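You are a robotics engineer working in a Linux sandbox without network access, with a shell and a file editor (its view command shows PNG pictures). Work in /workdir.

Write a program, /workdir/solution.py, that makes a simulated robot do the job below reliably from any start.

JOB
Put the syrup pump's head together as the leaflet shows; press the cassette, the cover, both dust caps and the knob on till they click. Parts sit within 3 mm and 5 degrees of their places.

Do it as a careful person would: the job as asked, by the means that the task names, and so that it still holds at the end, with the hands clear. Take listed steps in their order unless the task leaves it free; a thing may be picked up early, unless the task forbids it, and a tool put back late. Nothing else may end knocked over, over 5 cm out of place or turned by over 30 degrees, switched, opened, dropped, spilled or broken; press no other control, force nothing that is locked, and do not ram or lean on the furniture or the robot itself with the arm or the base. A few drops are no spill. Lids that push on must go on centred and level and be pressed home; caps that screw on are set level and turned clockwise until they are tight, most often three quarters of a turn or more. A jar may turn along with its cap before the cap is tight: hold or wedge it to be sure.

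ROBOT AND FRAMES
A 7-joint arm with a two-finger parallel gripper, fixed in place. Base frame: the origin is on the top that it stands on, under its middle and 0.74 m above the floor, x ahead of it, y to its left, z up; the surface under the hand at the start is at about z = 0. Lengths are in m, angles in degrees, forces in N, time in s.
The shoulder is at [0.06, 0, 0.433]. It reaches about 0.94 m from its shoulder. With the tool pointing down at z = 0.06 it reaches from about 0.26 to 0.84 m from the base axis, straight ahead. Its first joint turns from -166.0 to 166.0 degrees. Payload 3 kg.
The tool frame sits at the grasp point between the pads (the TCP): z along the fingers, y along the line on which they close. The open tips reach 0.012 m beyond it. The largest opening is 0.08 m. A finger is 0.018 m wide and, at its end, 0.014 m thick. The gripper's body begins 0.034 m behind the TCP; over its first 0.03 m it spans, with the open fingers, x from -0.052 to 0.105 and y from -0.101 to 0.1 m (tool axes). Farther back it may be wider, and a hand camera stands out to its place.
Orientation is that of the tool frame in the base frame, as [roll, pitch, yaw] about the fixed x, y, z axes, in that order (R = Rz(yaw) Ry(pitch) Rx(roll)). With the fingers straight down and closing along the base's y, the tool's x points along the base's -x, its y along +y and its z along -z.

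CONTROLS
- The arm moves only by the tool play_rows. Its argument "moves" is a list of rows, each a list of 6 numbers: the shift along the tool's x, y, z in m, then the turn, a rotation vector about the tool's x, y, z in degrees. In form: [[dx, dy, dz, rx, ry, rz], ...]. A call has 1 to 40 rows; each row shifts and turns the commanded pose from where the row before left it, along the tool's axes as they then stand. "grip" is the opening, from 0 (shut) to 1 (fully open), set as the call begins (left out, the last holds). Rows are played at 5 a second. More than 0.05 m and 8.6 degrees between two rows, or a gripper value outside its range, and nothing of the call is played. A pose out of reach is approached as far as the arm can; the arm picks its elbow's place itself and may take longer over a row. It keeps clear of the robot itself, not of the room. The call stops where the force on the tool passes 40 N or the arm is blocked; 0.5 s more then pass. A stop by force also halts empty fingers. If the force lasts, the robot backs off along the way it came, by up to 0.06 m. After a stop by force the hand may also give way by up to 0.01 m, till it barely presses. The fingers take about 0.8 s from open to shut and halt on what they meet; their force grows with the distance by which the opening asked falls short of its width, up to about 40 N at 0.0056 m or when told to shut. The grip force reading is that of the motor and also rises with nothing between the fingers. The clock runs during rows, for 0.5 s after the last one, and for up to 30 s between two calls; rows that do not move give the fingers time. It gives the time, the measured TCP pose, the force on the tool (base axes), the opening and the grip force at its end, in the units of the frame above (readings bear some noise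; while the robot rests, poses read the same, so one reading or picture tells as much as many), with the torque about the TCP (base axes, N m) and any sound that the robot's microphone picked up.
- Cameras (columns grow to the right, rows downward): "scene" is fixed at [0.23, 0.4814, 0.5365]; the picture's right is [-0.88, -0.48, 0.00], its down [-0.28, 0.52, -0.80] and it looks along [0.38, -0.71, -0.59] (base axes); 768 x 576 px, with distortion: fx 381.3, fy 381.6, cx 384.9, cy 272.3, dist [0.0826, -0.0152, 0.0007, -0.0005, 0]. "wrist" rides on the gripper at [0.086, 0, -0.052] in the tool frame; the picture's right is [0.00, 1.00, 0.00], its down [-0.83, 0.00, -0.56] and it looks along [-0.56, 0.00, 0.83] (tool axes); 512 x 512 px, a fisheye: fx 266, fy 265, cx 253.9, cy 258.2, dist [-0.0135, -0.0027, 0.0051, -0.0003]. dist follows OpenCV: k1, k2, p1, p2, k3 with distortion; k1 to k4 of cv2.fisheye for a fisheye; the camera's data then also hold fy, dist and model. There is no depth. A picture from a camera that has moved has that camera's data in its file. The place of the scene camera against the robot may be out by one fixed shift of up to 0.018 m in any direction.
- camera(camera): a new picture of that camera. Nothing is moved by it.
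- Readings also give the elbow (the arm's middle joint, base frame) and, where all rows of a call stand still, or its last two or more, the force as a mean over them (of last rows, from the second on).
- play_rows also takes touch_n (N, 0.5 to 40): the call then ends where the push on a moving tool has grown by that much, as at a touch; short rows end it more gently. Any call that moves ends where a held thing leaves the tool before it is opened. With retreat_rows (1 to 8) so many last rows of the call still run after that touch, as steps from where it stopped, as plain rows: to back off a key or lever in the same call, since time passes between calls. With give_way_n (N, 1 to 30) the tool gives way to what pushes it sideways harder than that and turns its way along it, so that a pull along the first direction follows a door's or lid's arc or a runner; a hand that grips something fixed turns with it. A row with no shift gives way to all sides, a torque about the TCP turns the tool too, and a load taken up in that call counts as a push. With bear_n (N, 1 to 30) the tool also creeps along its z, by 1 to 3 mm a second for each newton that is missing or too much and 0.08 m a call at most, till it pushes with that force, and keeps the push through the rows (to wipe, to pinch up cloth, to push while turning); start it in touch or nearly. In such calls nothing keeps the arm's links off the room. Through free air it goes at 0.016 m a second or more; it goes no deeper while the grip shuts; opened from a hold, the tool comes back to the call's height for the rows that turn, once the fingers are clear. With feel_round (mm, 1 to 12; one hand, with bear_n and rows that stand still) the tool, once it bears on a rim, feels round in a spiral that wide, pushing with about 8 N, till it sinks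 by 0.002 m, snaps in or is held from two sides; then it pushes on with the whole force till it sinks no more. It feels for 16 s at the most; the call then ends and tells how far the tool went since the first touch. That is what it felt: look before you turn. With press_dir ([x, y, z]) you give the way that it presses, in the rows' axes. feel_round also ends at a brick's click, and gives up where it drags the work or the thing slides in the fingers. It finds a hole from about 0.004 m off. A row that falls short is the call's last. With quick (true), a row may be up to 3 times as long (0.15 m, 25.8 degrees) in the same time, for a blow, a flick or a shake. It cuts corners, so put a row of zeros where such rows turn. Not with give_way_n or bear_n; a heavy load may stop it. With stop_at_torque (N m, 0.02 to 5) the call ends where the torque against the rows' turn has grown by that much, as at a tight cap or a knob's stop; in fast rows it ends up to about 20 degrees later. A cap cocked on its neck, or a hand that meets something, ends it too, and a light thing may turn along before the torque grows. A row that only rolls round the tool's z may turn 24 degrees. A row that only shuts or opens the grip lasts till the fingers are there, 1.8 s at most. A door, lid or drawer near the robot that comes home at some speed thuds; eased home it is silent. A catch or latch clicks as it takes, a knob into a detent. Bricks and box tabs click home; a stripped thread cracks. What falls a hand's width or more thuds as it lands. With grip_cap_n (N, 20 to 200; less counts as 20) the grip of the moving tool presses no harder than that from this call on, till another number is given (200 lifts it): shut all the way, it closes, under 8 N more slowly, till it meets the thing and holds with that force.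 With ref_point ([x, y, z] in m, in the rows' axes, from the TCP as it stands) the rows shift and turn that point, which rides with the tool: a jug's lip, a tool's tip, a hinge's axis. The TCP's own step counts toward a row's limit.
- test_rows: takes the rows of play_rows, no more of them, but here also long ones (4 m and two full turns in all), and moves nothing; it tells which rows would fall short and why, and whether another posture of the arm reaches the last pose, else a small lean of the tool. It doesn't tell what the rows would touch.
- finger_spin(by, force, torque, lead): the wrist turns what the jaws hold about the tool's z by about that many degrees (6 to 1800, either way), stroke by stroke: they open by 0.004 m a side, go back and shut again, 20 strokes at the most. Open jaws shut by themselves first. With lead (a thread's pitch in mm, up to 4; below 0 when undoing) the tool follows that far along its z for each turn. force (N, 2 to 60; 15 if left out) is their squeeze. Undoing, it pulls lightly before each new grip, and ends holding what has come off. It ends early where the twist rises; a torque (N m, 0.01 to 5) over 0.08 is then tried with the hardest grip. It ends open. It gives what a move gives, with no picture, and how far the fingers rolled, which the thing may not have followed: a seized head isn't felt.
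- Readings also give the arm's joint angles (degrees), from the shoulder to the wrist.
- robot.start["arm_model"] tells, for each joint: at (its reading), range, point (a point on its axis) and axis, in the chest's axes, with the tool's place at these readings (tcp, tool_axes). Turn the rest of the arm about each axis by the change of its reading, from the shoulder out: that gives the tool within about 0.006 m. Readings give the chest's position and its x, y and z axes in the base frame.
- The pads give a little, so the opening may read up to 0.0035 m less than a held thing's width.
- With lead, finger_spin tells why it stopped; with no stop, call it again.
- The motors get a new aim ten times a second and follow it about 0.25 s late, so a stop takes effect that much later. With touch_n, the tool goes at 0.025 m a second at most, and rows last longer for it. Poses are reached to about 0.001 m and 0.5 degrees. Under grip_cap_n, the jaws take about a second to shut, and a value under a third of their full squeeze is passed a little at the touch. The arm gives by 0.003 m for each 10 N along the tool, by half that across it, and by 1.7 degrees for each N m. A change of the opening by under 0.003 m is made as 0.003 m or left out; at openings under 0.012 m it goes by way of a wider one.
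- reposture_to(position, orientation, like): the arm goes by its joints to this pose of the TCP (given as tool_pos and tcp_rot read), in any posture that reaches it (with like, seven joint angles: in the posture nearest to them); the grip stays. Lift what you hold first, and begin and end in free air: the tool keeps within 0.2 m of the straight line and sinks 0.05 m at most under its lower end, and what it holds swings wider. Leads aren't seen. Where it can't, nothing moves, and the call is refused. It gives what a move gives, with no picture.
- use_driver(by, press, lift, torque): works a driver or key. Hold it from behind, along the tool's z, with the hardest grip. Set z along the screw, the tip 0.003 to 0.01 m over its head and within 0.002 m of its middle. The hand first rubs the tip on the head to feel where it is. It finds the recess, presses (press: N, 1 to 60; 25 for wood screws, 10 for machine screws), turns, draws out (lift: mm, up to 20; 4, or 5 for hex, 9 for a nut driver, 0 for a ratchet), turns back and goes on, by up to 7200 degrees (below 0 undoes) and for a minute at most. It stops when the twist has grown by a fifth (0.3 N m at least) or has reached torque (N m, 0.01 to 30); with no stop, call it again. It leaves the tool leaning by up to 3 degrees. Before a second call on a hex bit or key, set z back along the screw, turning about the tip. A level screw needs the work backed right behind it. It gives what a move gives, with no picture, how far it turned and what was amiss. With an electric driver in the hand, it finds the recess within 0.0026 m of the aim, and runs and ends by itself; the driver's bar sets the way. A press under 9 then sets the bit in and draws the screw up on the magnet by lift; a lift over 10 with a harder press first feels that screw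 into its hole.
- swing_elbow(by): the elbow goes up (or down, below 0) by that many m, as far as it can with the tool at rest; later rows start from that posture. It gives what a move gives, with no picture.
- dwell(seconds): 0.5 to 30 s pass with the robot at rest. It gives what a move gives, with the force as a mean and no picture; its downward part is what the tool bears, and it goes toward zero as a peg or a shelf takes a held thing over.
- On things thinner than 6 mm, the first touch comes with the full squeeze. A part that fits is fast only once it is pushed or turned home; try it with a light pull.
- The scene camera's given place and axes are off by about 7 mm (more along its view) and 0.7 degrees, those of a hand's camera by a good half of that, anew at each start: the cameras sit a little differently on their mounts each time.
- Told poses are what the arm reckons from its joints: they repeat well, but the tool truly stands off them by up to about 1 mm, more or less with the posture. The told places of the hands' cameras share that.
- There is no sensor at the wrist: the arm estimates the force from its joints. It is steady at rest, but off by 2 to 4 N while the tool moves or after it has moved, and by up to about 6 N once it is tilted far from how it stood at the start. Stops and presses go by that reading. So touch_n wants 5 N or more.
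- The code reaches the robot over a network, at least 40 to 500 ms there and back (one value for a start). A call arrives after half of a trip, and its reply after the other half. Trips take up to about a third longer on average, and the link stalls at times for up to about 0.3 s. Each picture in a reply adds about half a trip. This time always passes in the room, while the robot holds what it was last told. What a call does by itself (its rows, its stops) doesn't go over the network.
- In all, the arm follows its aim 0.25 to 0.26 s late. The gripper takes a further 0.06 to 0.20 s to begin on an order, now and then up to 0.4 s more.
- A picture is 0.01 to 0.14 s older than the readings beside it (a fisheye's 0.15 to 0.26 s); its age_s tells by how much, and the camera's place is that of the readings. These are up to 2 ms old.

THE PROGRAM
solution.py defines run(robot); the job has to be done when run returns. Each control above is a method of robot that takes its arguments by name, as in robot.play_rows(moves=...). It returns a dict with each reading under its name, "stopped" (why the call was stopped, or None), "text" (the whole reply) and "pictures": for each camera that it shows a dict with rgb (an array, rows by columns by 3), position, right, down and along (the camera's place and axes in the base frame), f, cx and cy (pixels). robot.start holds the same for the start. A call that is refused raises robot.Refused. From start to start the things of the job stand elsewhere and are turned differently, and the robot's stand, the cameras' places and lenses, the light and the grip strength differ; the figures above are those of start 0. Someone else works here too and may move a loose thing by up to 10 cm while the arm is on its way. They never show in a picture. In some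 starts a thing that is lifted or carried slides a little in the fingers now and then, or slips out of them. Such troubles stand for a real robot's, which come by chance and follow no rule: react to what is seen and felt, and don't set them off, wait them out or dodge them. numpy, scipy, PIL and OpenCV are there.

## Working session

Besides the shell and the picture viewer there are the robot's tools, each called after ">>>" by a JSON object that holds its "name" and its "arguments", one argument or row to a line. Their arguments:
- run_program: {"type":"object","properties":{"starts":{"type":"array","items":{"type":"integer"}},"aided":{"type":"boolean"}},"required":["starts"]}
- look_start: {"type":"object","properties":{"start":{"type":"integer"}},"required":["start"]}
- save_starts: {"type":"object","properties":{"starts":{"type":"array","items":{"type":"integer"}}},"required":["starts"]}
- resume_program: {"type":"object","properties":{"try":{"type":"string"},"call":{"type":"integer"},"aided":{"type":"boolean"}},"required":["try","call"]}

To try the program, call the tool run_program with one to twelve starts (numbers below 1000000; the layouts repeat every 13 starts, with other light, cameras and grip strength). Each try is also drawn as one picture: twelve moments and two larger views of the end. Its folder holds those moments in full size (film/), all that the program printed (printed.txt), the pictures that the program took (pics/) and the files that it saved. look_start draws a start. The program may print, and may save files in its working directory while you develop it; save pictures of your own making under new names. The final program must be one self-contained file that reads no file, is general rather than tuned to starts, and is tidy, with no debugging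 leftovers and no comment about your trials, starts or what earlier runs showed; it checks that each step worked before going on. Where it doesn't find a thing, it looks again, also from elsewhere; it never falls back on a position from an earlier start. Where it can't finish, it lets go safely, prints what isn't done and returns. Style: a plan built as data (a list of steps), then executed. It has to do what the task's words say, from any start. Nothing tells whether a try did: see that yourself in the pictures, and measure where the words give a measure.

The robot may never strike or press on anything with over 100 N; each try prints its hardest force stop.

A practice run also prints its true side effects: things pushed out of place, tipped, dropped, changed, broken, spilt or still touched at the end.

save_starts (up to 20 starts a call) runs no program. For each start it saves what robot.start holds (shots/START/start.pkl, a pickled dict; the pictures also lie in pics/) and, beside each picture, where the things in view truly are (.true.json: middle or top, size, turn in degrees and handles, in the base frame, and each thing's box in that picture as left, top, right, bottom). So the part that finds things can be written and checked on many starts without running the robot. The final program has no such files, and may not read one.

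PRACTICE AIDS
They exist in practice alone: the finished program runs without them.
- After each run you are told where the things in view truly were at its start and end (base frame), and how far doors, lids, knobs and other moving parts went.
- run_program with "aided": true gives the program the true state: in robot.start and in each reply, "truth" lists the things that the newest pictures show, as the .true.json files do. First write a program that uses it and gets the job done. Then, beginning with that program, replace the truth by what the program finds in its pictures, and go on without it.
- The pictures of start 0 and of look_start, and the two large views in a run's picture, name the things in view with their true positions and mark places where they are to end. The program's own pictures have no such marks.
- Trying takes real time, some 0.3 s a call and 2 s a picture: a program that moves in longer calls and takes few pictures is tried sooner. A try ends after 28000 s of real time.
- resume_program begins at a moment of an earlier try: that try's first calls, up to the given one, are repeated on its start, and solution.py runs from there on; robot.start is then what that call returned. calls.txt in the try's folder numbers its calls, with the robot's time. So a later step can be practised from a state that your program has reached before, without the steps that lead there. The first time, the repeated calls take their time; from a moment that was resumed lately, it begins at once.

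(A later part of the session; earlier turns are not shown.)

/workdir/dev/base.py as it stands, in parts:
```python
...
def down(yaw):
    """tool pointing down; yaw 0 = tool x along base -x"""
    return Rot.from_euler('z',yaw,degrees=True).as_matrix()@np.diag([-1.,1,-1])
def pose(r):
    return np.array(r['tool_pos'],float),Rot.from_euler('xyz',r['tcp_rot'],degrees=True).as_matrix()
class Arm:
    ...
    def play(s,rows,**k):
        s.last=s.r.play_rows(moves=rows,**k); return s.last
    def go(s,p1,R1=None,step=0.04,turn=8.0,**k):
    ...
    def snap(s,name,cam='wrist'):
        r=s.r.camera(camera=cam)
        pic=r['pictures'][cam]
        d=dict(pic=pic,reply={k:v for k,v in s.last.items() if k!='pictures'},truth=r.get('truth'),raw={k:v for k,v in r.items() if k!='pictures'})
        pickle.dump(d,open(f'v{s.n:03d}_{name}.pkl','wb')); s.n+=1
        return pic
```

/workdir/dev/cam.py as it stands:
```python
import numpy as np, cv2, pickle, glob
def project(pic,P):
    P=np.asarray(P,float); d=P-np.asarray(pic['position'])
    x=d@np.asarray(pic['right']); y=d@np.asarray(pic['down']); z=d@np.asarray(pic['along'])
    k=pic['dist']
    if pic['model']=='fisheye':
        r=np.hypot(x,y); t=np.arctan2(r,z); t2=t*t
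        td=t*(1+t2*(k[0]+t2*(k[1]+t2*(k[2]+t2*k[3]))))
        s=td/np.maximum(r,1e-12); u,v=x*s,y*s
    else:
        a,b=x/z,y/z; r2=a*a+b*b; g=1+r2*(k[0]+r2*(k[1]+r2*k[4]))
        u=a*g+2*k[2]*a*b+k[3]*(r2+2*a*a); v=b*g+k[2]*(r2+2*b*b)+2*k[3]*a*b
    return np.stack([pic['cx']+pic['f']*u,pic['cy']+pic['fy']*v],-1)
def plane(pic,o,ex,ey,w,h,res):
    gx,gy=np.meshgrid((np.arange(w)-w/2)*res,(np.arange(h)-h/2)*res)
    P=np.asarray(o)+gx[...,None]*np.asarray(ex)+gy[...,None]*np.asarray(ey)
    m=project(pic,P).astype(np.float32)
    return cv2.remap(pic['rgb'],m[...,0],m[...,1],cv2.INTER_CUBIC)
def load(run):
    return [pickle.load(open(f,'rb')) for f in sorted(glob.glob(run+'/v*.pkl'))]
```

View /workdir/m1.png

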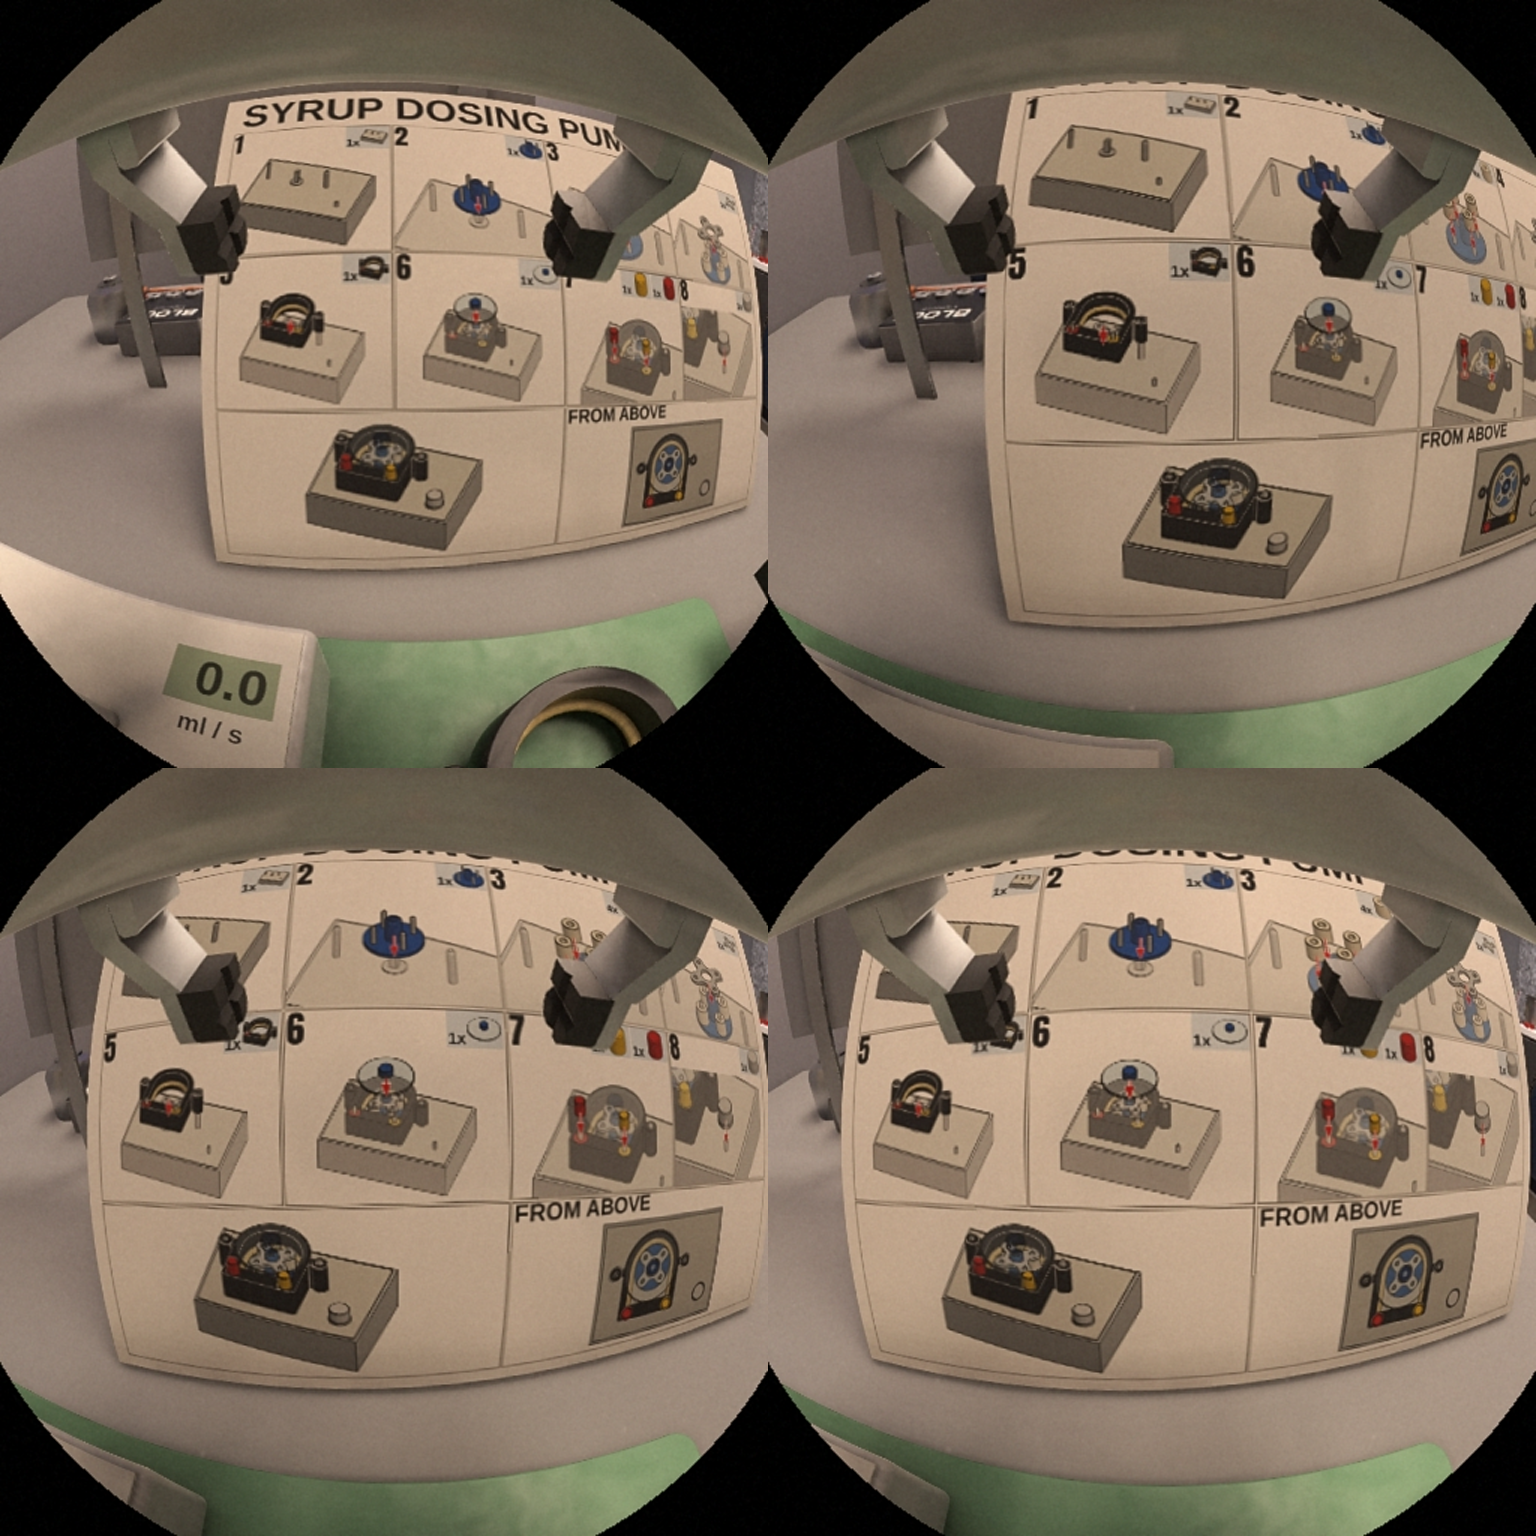

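View /workdir/m2.png

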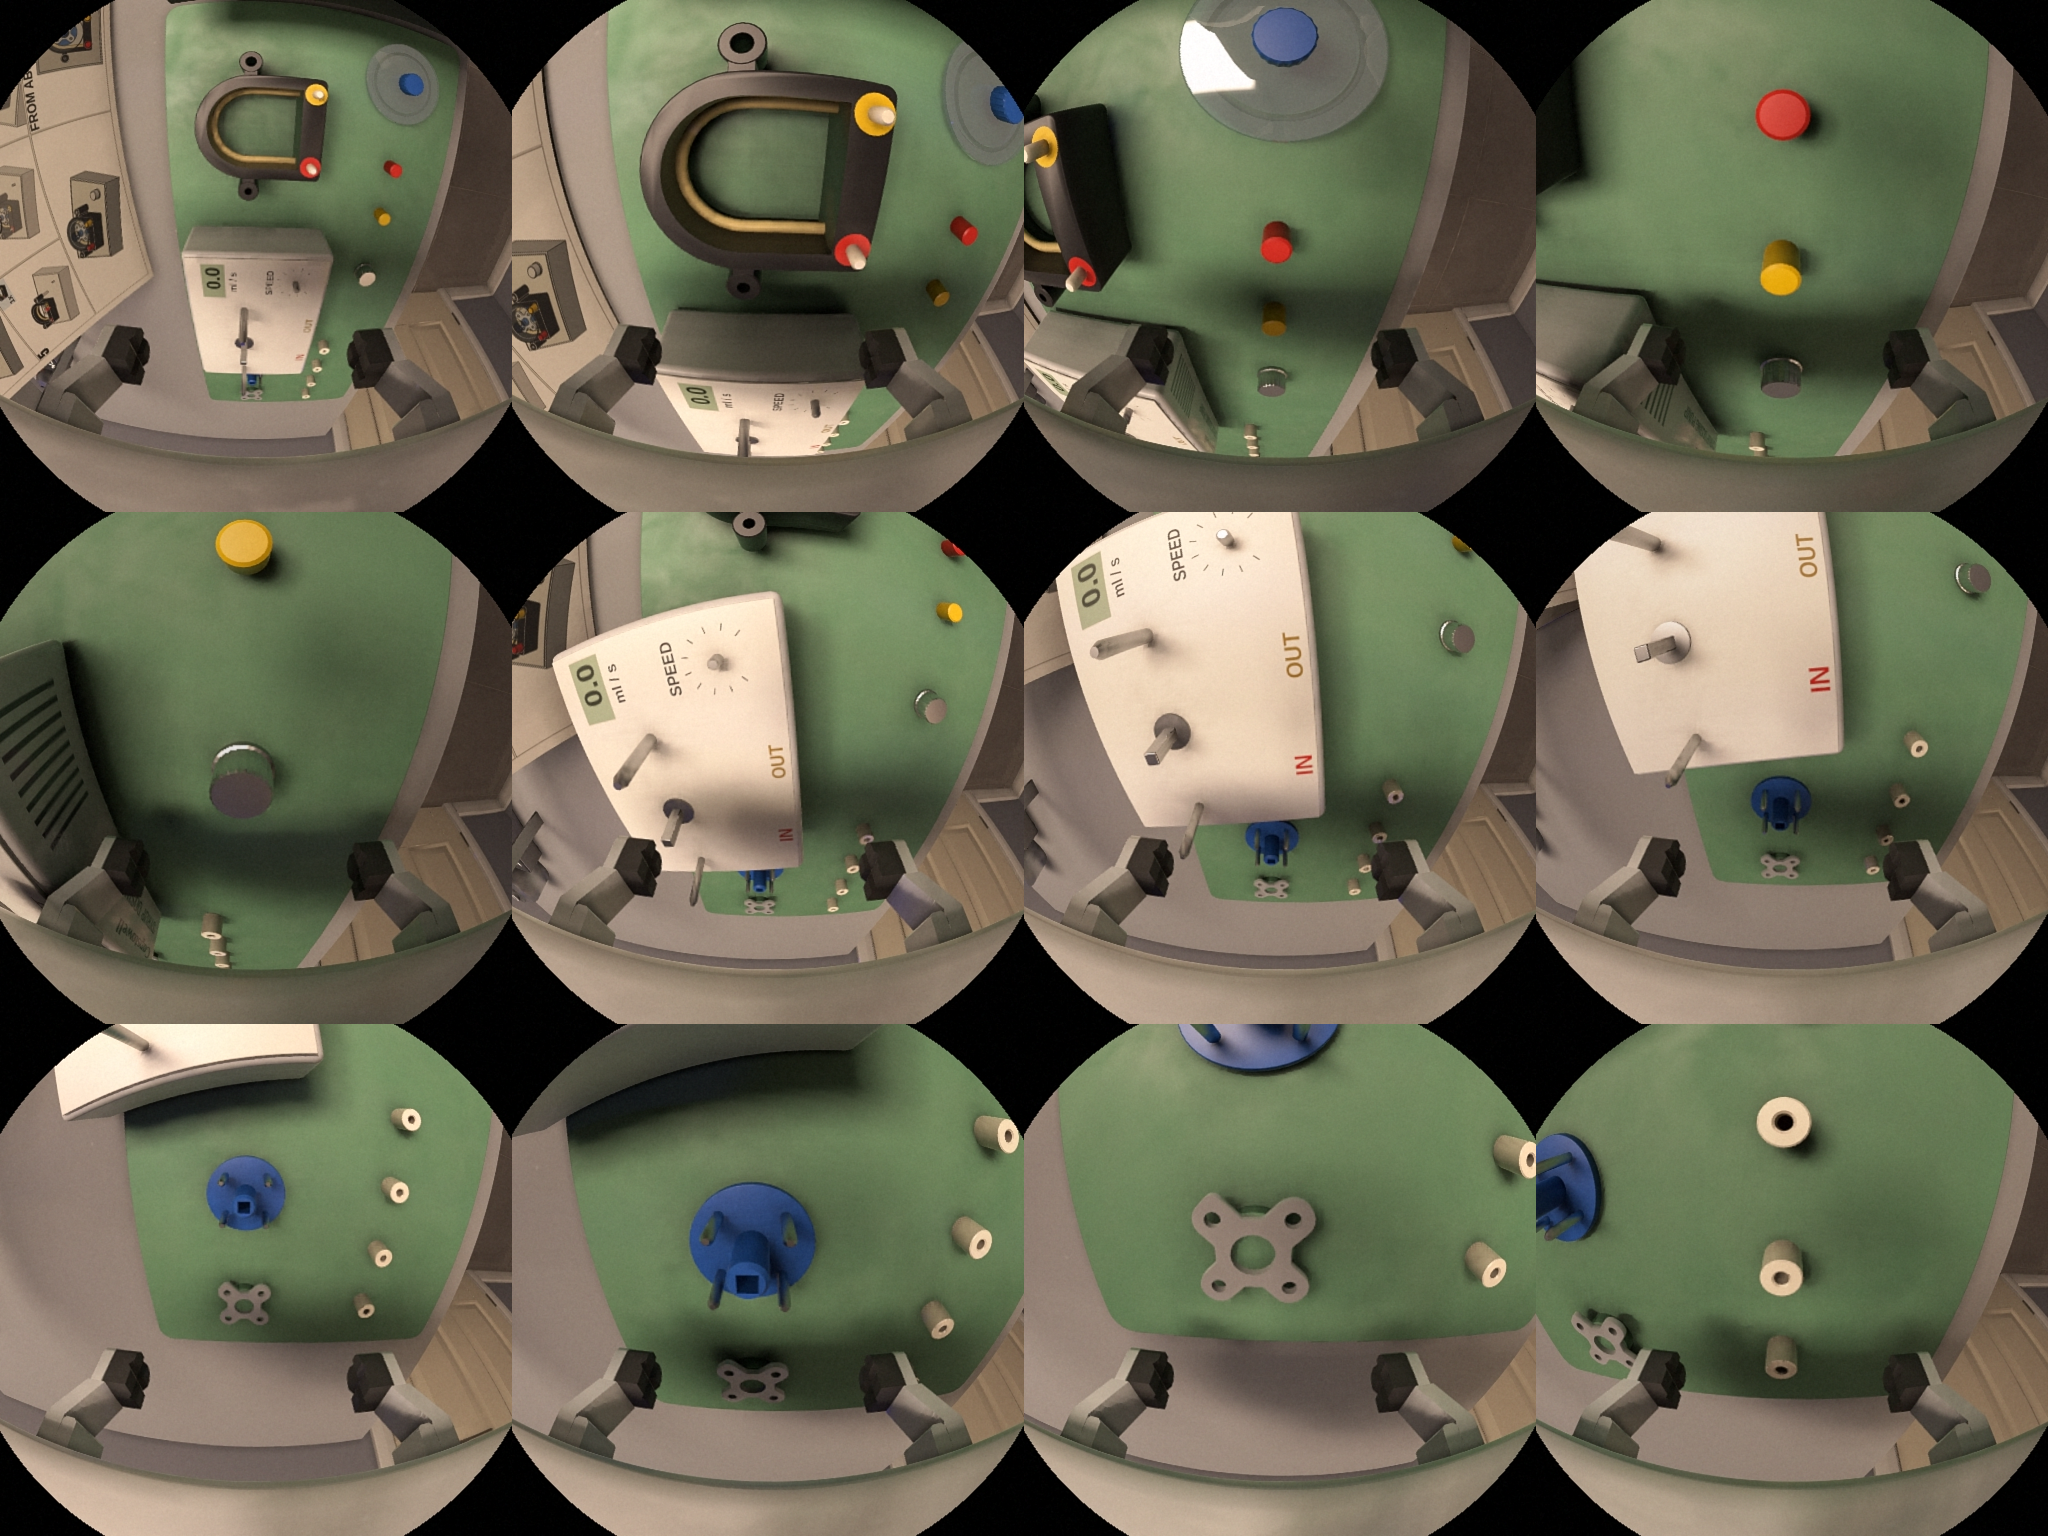

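```bash
cd /workdir; python3 -c "
import sys; sys.path.insert(0,'dev')
from cam import *
V=load('runs/003_start0')
d=pickle.load(open('shots/0/start.pkl','rb'))
a=np.radians(2)
ex=-np.array([np.cos(a),np.sin(a),0]); n=np.array([-np.sin(a),np.cos(a),0])
t=np.radians(28)
ey=n*np.sin(t)-np.array([0,0,1])*np.cos(t)
o=np.array([0.228,-0.306,0.133])+n*0.025
im=plane(d['pictures']['wrist'],o,ex,ey,1500,1100,0.0003)
cv2.imwrite('m1.png',im[...,::-1])
im=plane(V[6]['pic'],o,ex,ey,1500,1100,0.0003)
cv2.imwrite('m2.png',im[...,::-1])
"
```

```text
(no output)
```

View /workdir/m1.png

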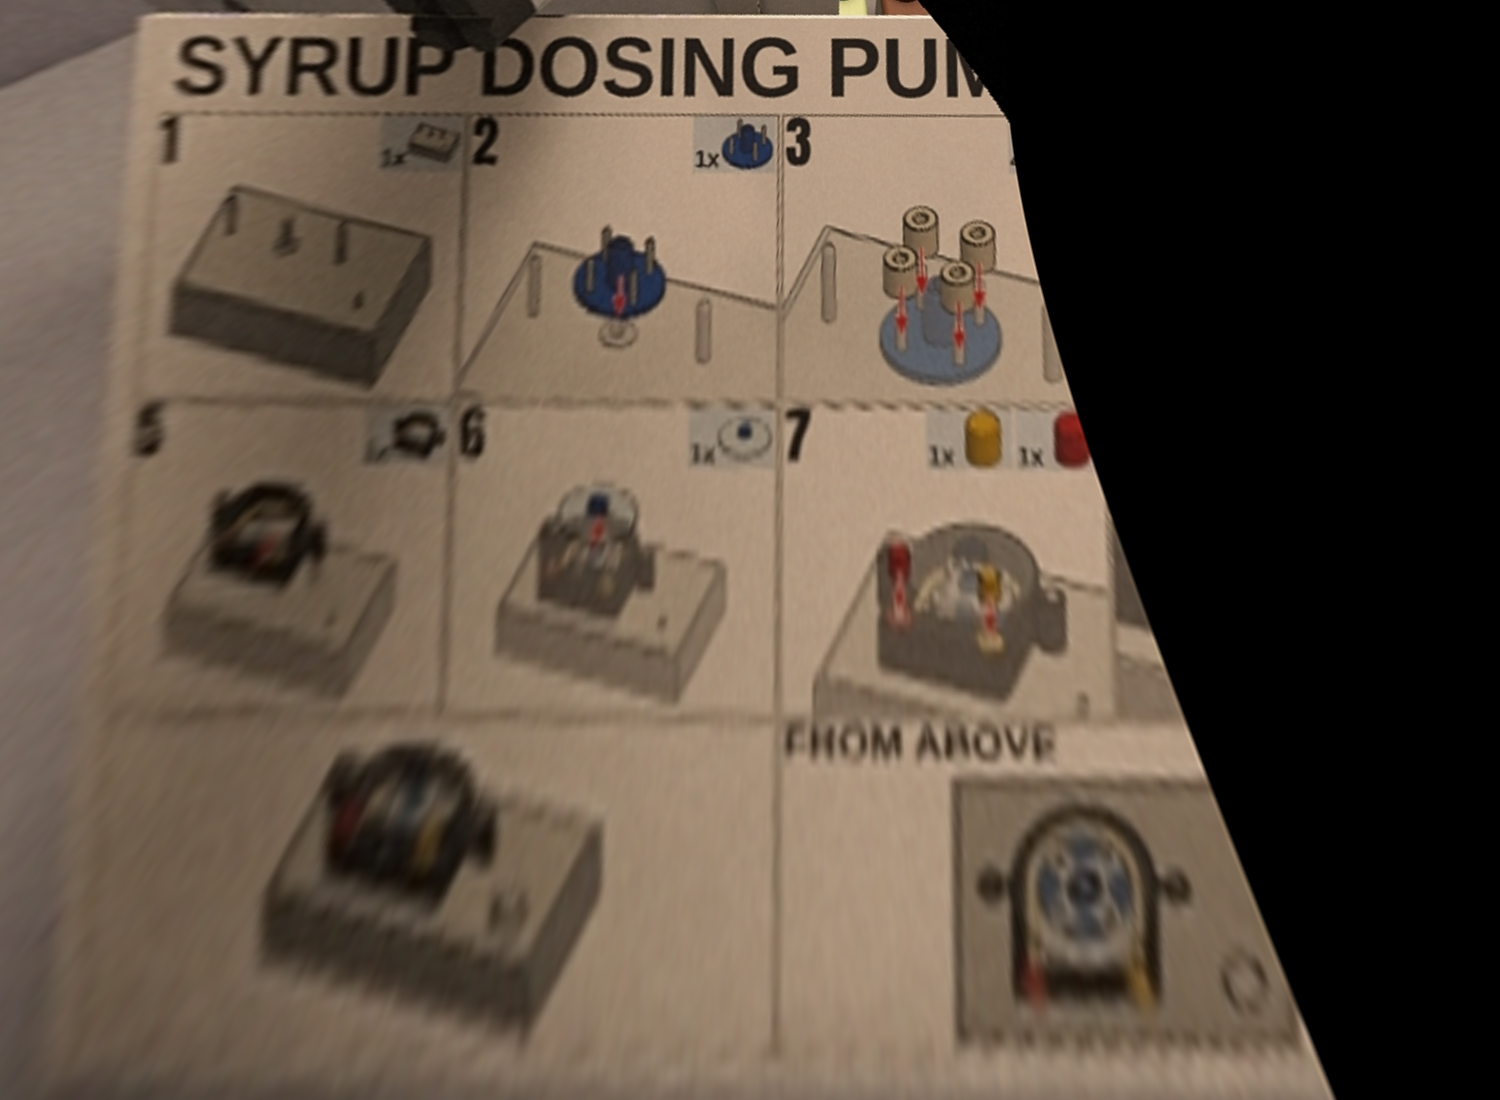

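View /workdir/m2.png

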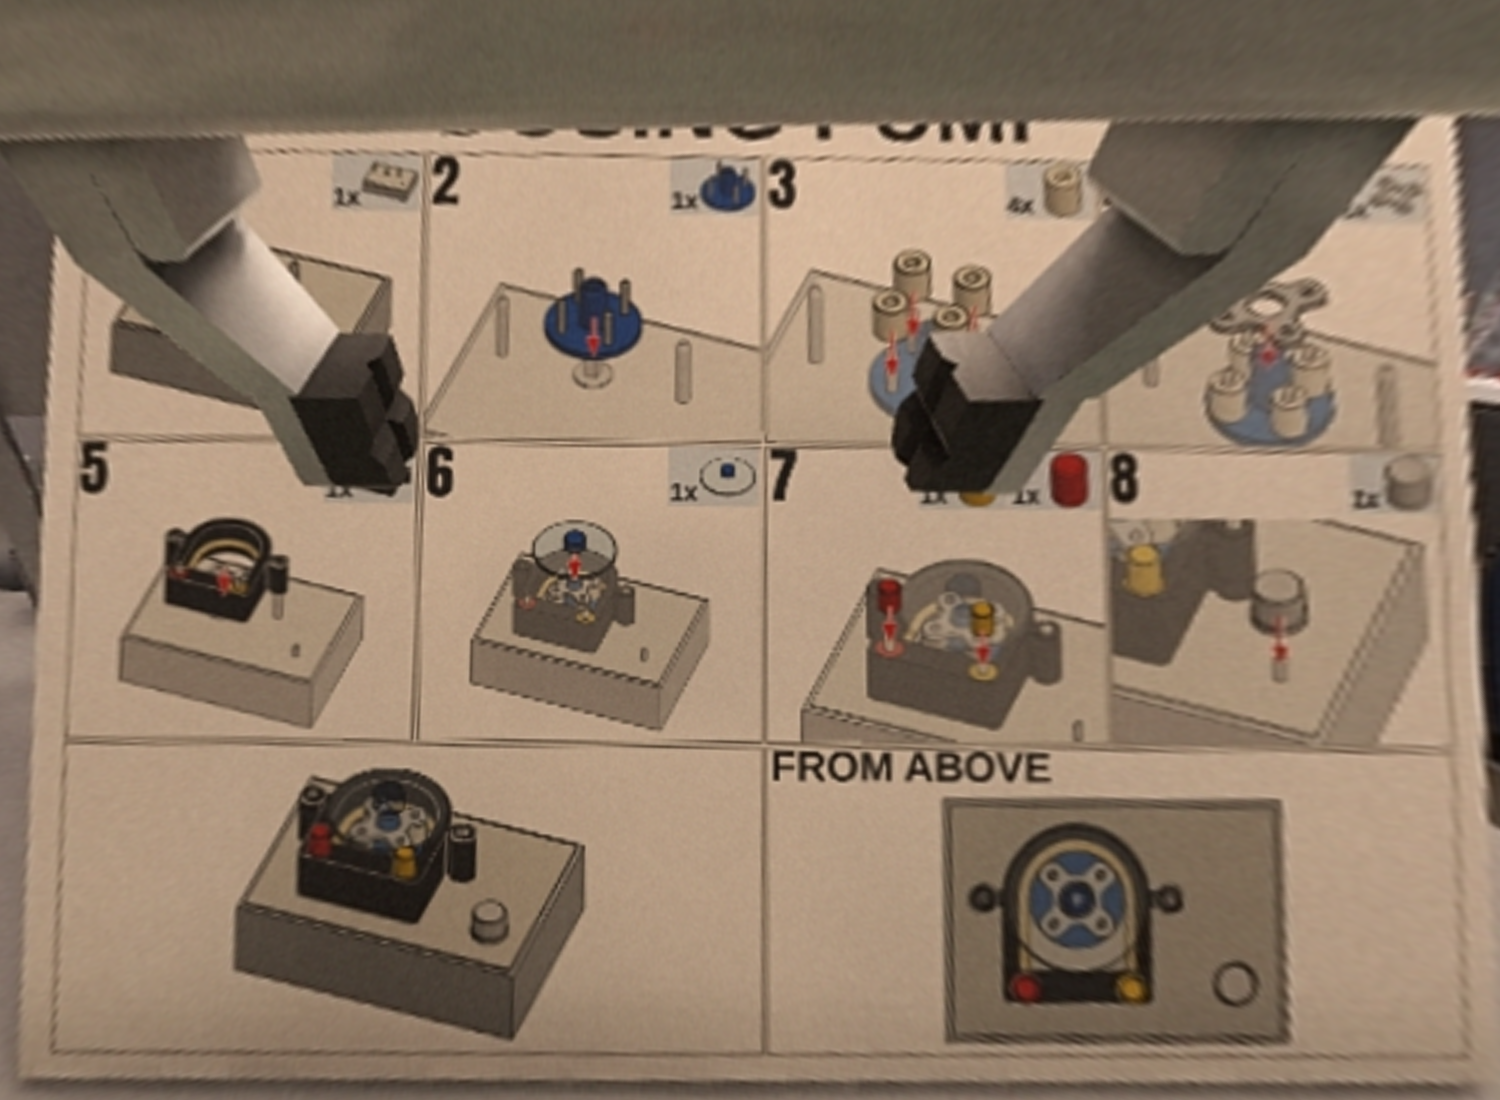

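```bash
cd /workdir
cat >> dev/base.py <<'E'
def fk(model,q):
    R=np.eye(3); t=np.zeros(3)
    for a,p,q0,qi in zip(model['axis'],model['point'],model['at'],q):
        Ri=Rot.from_rotvec(np.array(a)*np.radians(qi-q0)).as_matrix(); p=np.array(p)
        t=t+R@(p-Ri@p); R=R@Ri
    return R@np.array(model['tcp'])+t+[0,0,0.433], R@np.array(model['tool_axes']).T
def ik(model,p,R,seed):
    from scipy.optimize import least_squares
    lo,hi=np.array(model['range']).T
    def res(q):
        pp,RR=fk(model,q)
        return np.r_[(pp-p)*1000,Rot.from_matrix(RR@R.T).as_rotvec()*300,q[2]*0.01]
    s=least_squares(res,np.clip(seed,lo+1,hi-1),bounds=(lo,hi))
    return s.x,np.linalg.norm(s.fun[:6])
def eul(R): return [float(v) for v in Rot.from_matrix(R).as_euler('xyz',degrees=True)]
def repost(a,p,R,yaw):
    az=np.degrees(np.arctan2(p[1],p[0]-0.06))
    q,e=ik(a.r.start['arm_model'],np.array(p),R,[az,10,0,140,0,30,az-yaw])
    try:
        a.last=a.r.reposture_to(position=[float(v) for v in p],orientation=eul(R),like=[float(v) for v in q])
        pp,RR=pose(a.last)
        print('repost',np.round(p,3),yaw,'like',np.round(q),round(e,2),'got',a.last['joint angles'],np.round((pp-p)*1000,1),a.last['stopped'],a.last['clock'])
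        return True
    except a.r.Refused as ex:
        print('refused',p,yaw,np.round(q),round(e,2),ex); return False
def T(robot,name):
    return [t for t in robot.start['truth'] if t['name']==name]
E
cat > dev/e2.py <<'E'
def run(robot):
    a=Arm(robot)
    D=np.array(T(robot,'pump drive')[0]['centre']); D[2]=0
    repost(a,D+[0,0,0.3],down(0),0)
    a.snap('top')
    def show(tag):
        print(tag,a.last['tool_pos'],a.last['tcp_rot'],a.last['force'],a.last['clock'])
    for i in range(3):
        a.play([[0]*6]); show('zero')
    for i in range(8):
        a.play([[0.0002,0,0,0,0,0]]); show('x+.2')
    for i in range(8):
        a.play([[-0.0002,0,0,0,0,0]]); show('x-.2')
    for i in range(6):
        a.play([[0,0.0003,0,0,0,0.1]]); show('y+.3')
    for i in range(3):
        a.play([[0,0,0.03,0,0,0]]); show('z+30')
        a.play([[0,0,-0.03,0,0,0]]); show('z-30')
    def view(c,h,yaw,off,name):
        R=down(yaw); p=np.array([c[0],c[1],h])-R[:,0]*off
        a.go(p,R); a.play([[0]*6]); show('   settle'); a.snap(name)
    def up(h=0.2):
        p,R=pose(a.last); a.go([p[0],p[1],h],R)
    S=D+[0.02,0,0]
    for yaw in (-90,-45,0,45,90,135,180):
        view(S,0.19,yaw,0.04,'drive')
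        view(S,0.14,yaw,0.0,'drive')
    for g in (0.6,0.3,0.0,1.0):
        a.play([[0]*6]*4,grip=g); print(a.last['text']); a.snap('grip')
    for yaw in (90,0):
        view(S,0.14,yaw,0.075,'drive')
    K=D+[-0.07,0.035,0]
    view(K,0.14,0,0.06,'spindle')
    up(); view(K,0.2,90,0.0,'spindle'); view(K,0.11,90,0.0,'spindle'); up()
    for name,hs,yaws in (('pump rotor',0.07,(90,135,180)),('star plate',0.05,(180,135,90,0))):
        c=T(robot,name)[0]['centre']
        view(c,0.2,yaws[0],0.0,'x')
        for yaw in yaws:
            view(c,hs,yaw,0.0,name[:6].replace(' ',''))
            if yaw!=0 and name!='pump rotor' or yaw==90: view(c,hs,yaw,0.07,name[:6].replace(' ',''))
        up()
    c=T(robot,'tube cassette')[0]['centre']
    view(D,0.2,90,0,'x')
    view(c,0.17,90,0.0,'cass')
    view(c,0.11,90,0.06,'cass')
    view(c,0.10,90,0.0,'cass')
    up(0.17)
    view(D,0.2,0,0,'x')
    view(c,0.15,0,0.07,'cass')
    view(c,0.15,-45,0.07,'cass')
    view(c,0.12,-90,0.05,'cass')
    view(c,0.12,-90,0.0,'cass')
    up()
    view(D,0.2,0,0,'x')
    c=np.array(T(robot,'clear pump cover')[0]['centre'])
    view(c,0.15,0,0.1,'cover')
    repost(a,[0.4,0.03,0.2],down(180),180)
    p,R=pose(a.last)
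    for x in (0.236,0.21,0.19):
      for yaw in (180,135,90):
        for tilt in (0,10,20,30):
            R1=Rot.from_euler('y',tilt,degrees=True).as_matrix()@down(yaw)
            rows=a.rows(np.array([x+0.08,0.02,0.1]),R1,step=0.1,turn=30)+a.rows(np.array([x,0.02,0.03]),R1,step=0.03,p0=np.array([x+0.08,0.02,0.1]),R0=R1)
            r=robot.test_rows(moves=rows)
            print(x,yaw,tilt,len(rows),r['text'].replace('\n',' | '))
    print(r)
E
cat dev/base.py dev/e2.py > solution.py
```

```text
(no output)
```

>>> {"name": "run_program", "arguments": {
  "starts": [5],
  "aided": true
}}

```text
start 5: the program ran to its end; ended at 225 s after 213 calls; force stops 0; side effects: none; picture: runs/004_start5/film.png
truly, at the start (base frame, m): pump drive middle [0.499, -0.112, 0.063], turned 179.0 degrees; pump rotor middle [0.674, -0.115, 0.027], turned 179.0 degrees; pump roller middle [0.771, -0.007, 0.019], turned 89.0 degrees; pump roller middle [0.716, -0.006, 0.019], turned 89.0 degrees; pump roller middle [0.661, -0.005, 0.019], turned 89.0 degrees; pump roller middle [0.606, -0.004, 0.019], turned 89.0 degrees; star plate middle [0.769, -0.117, 0.021], turned 179.0 degrees; tube cassette middle [0.294, -0.111, 0.035], turned 179.0 degrees; clear pump cover middle [0.236, 0.027, 0.023], turned 89.0 degrees; red dust cap middle [0.326, 0.026, 0.019], turned 89.0 degrees; yellow dust cap middle [0.381, 0.025, 0.019], turned 89.0 degrees; speed knob middle [0.461, 0.023, 0.019], turned 89.0 degrees; green parts board middle [0.5, -0.052, 0.01], turned 179.0 degrees
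truly, at the end (base frame, m): pump drive middle [0.499, -0.112, 0.063], turned 179.0 degrees; pump rotor middle [0.67, -0.11, 0.027], turned -169.0 degrees; pump roller middle [0.771, -0.007, 0.019], turned 89.0 degrees; pump roller middle [0.716, -0.006, 0.019], turned 89.0 degrees; pump roller middle [0.661, -0.005, 0.019], turned 89.0 degrees; pump roller middle [0.606, -0.004, 0.019], turned 89.0 degrees; star plate middle [0.769, -0.117, 0.021], turned 179.0 degrees; tube cassette middle [0.294, -0.111, 0.035], turned 179.0 degrees; clear pump cover middle [0.236, 0.027, 0.023], turned 89.0 degrees; red dust cap middle [0.326, 0.026, 0.019], turned 89.0 degrees; yellow dust cap middle [0.381, 0.025, 0.019], turned 89.0 degrees; speed knob middle [0.461, 0.023, 0.019], turned 89.0 degrees; green parts board middle [0.5, -0.052, 0.01], turned 179.0 degrees
 last pose from here; it does with the tool turned by [-18.0, 21.0, 11.0] degrees about the base axes)
{'stopped': None, 'text': "would fall short: row 7, 8 (row 7: the arm would meet the robot's body; short by 0.019 m and 0.0 degrees; no clear posture reaches the last pose from here; it does with the tool turned by [-18.0, 21.0, 11.0] degrees about the base axes)", 'would fall short': "row 7, 8 (row 7: the arm would meet the robot's body; short by 0.019 m and 0.0 degrees; no clear posture reaches the last pose from here; it does with the tool turned by [-18.0, 21.0, 11.0] degrees about the base axes)", 'truth': [{'name': 'pump drive', 'centre': [0.499, -0.112, 0.063], 'size': [0.2, 0.14, 0.106], 'yaw': 179.0, 'tilt': 0, 'foot_top_z': [0.01, 0.116]}, {'name': 'pump rotor', 'centre': [0.67, -0.11, 0.027], 'size': [0.056, 0.056, 0.034], 'yaw': -169.0, 'tilt': 0, 'foot_top_z': [0.01, 0.044]}, {'name': 'pump roller',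 'centre': [0.771, -0.007, 0.019], 'size': [0.016, 0.015, 0.018], 'yaw': 89.0, 'tilt': 0, 'foot_top_z': [0.01, 0.028]}, {'name': 'pump roller', 'centre': [0.716, -0.006, 0.019], 'size': [0.016, 0.015, 0.018], 'yaw': 89.0, 'tilt': 0, 'foot_top_z': [0.01, 0.028]}, {'name': 'pump roller', 'centre': [0.661, -0.005, 0.019], 'size': [0.016, 0.015, 0.018], 'yaw': 89.0, 'tilt': 0, 'foot_top_z': [0.01, 0.028]}, {'name': 'pump roller', 'centre': [0.606, -0.004, 0.019], 'size': [0.016, 0.015, 0.018], 'yaw': 89.0, 'tilt': 0, 'foot_top_z': [0.01, 0.028]}, {'name': 'star plate', 'centre': [0.769, -0.117, 0.021], 'size': [0.043, 0.041, 0.004], 'yaw': 179.0, 'tilt': 0, 'foot_top_z': [0.019, 0.023]}, {'name': 'tube cassette', 'centre': [0.294, -0.111, 0.035], 'size': [0.128, 0.104, 0.05], 'yaw': 179.0, 'tilt': 0, 'foot_top_z': [0.01, 0.06]}, {'name': 'clear pump cover', 'centre': [0.236, 0.027, 0.023], 'size': [0.084, 0.084, 0.026], 'yaw': 89.0, 'tilt': 0, 'foot_top_z': [0.01, 0.036]}, {'name': 'red dust cap', 'centre': [0.326, 0.026, 0.019], 'size': [0.014, 0.014, 0.017], 'yaw': 89.0, 'tilt': 0, 'foot_top_z': [0.01, 0.027]}, {'name': 'yellow dust cap', 'centre': [0.381, 0.025, 0.019], 'size': [0.014, 0.014, 0.017], 'yaw': 89.0, 'tilt': 0, 'foot_top_z': [0.01, 0.027]}, {'name': 'speed knob', 'centre': [0.461, 0.023, 0.019], 'size': [0.024, 0.023, 0.018], 'yaw': 89.0, 'tilt': 0, 'foot_top_z': [0.01, 0.028]}, {'name': 'green parts board', 'centre': [0.5, -0.052, 0.01], 'size': [0.66, 0.3, 0.019], 'yaw': 179.0, 'tilt': 0, 'foot_top_z': [0.0, 0.019]}], 'pictures': {}}
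```

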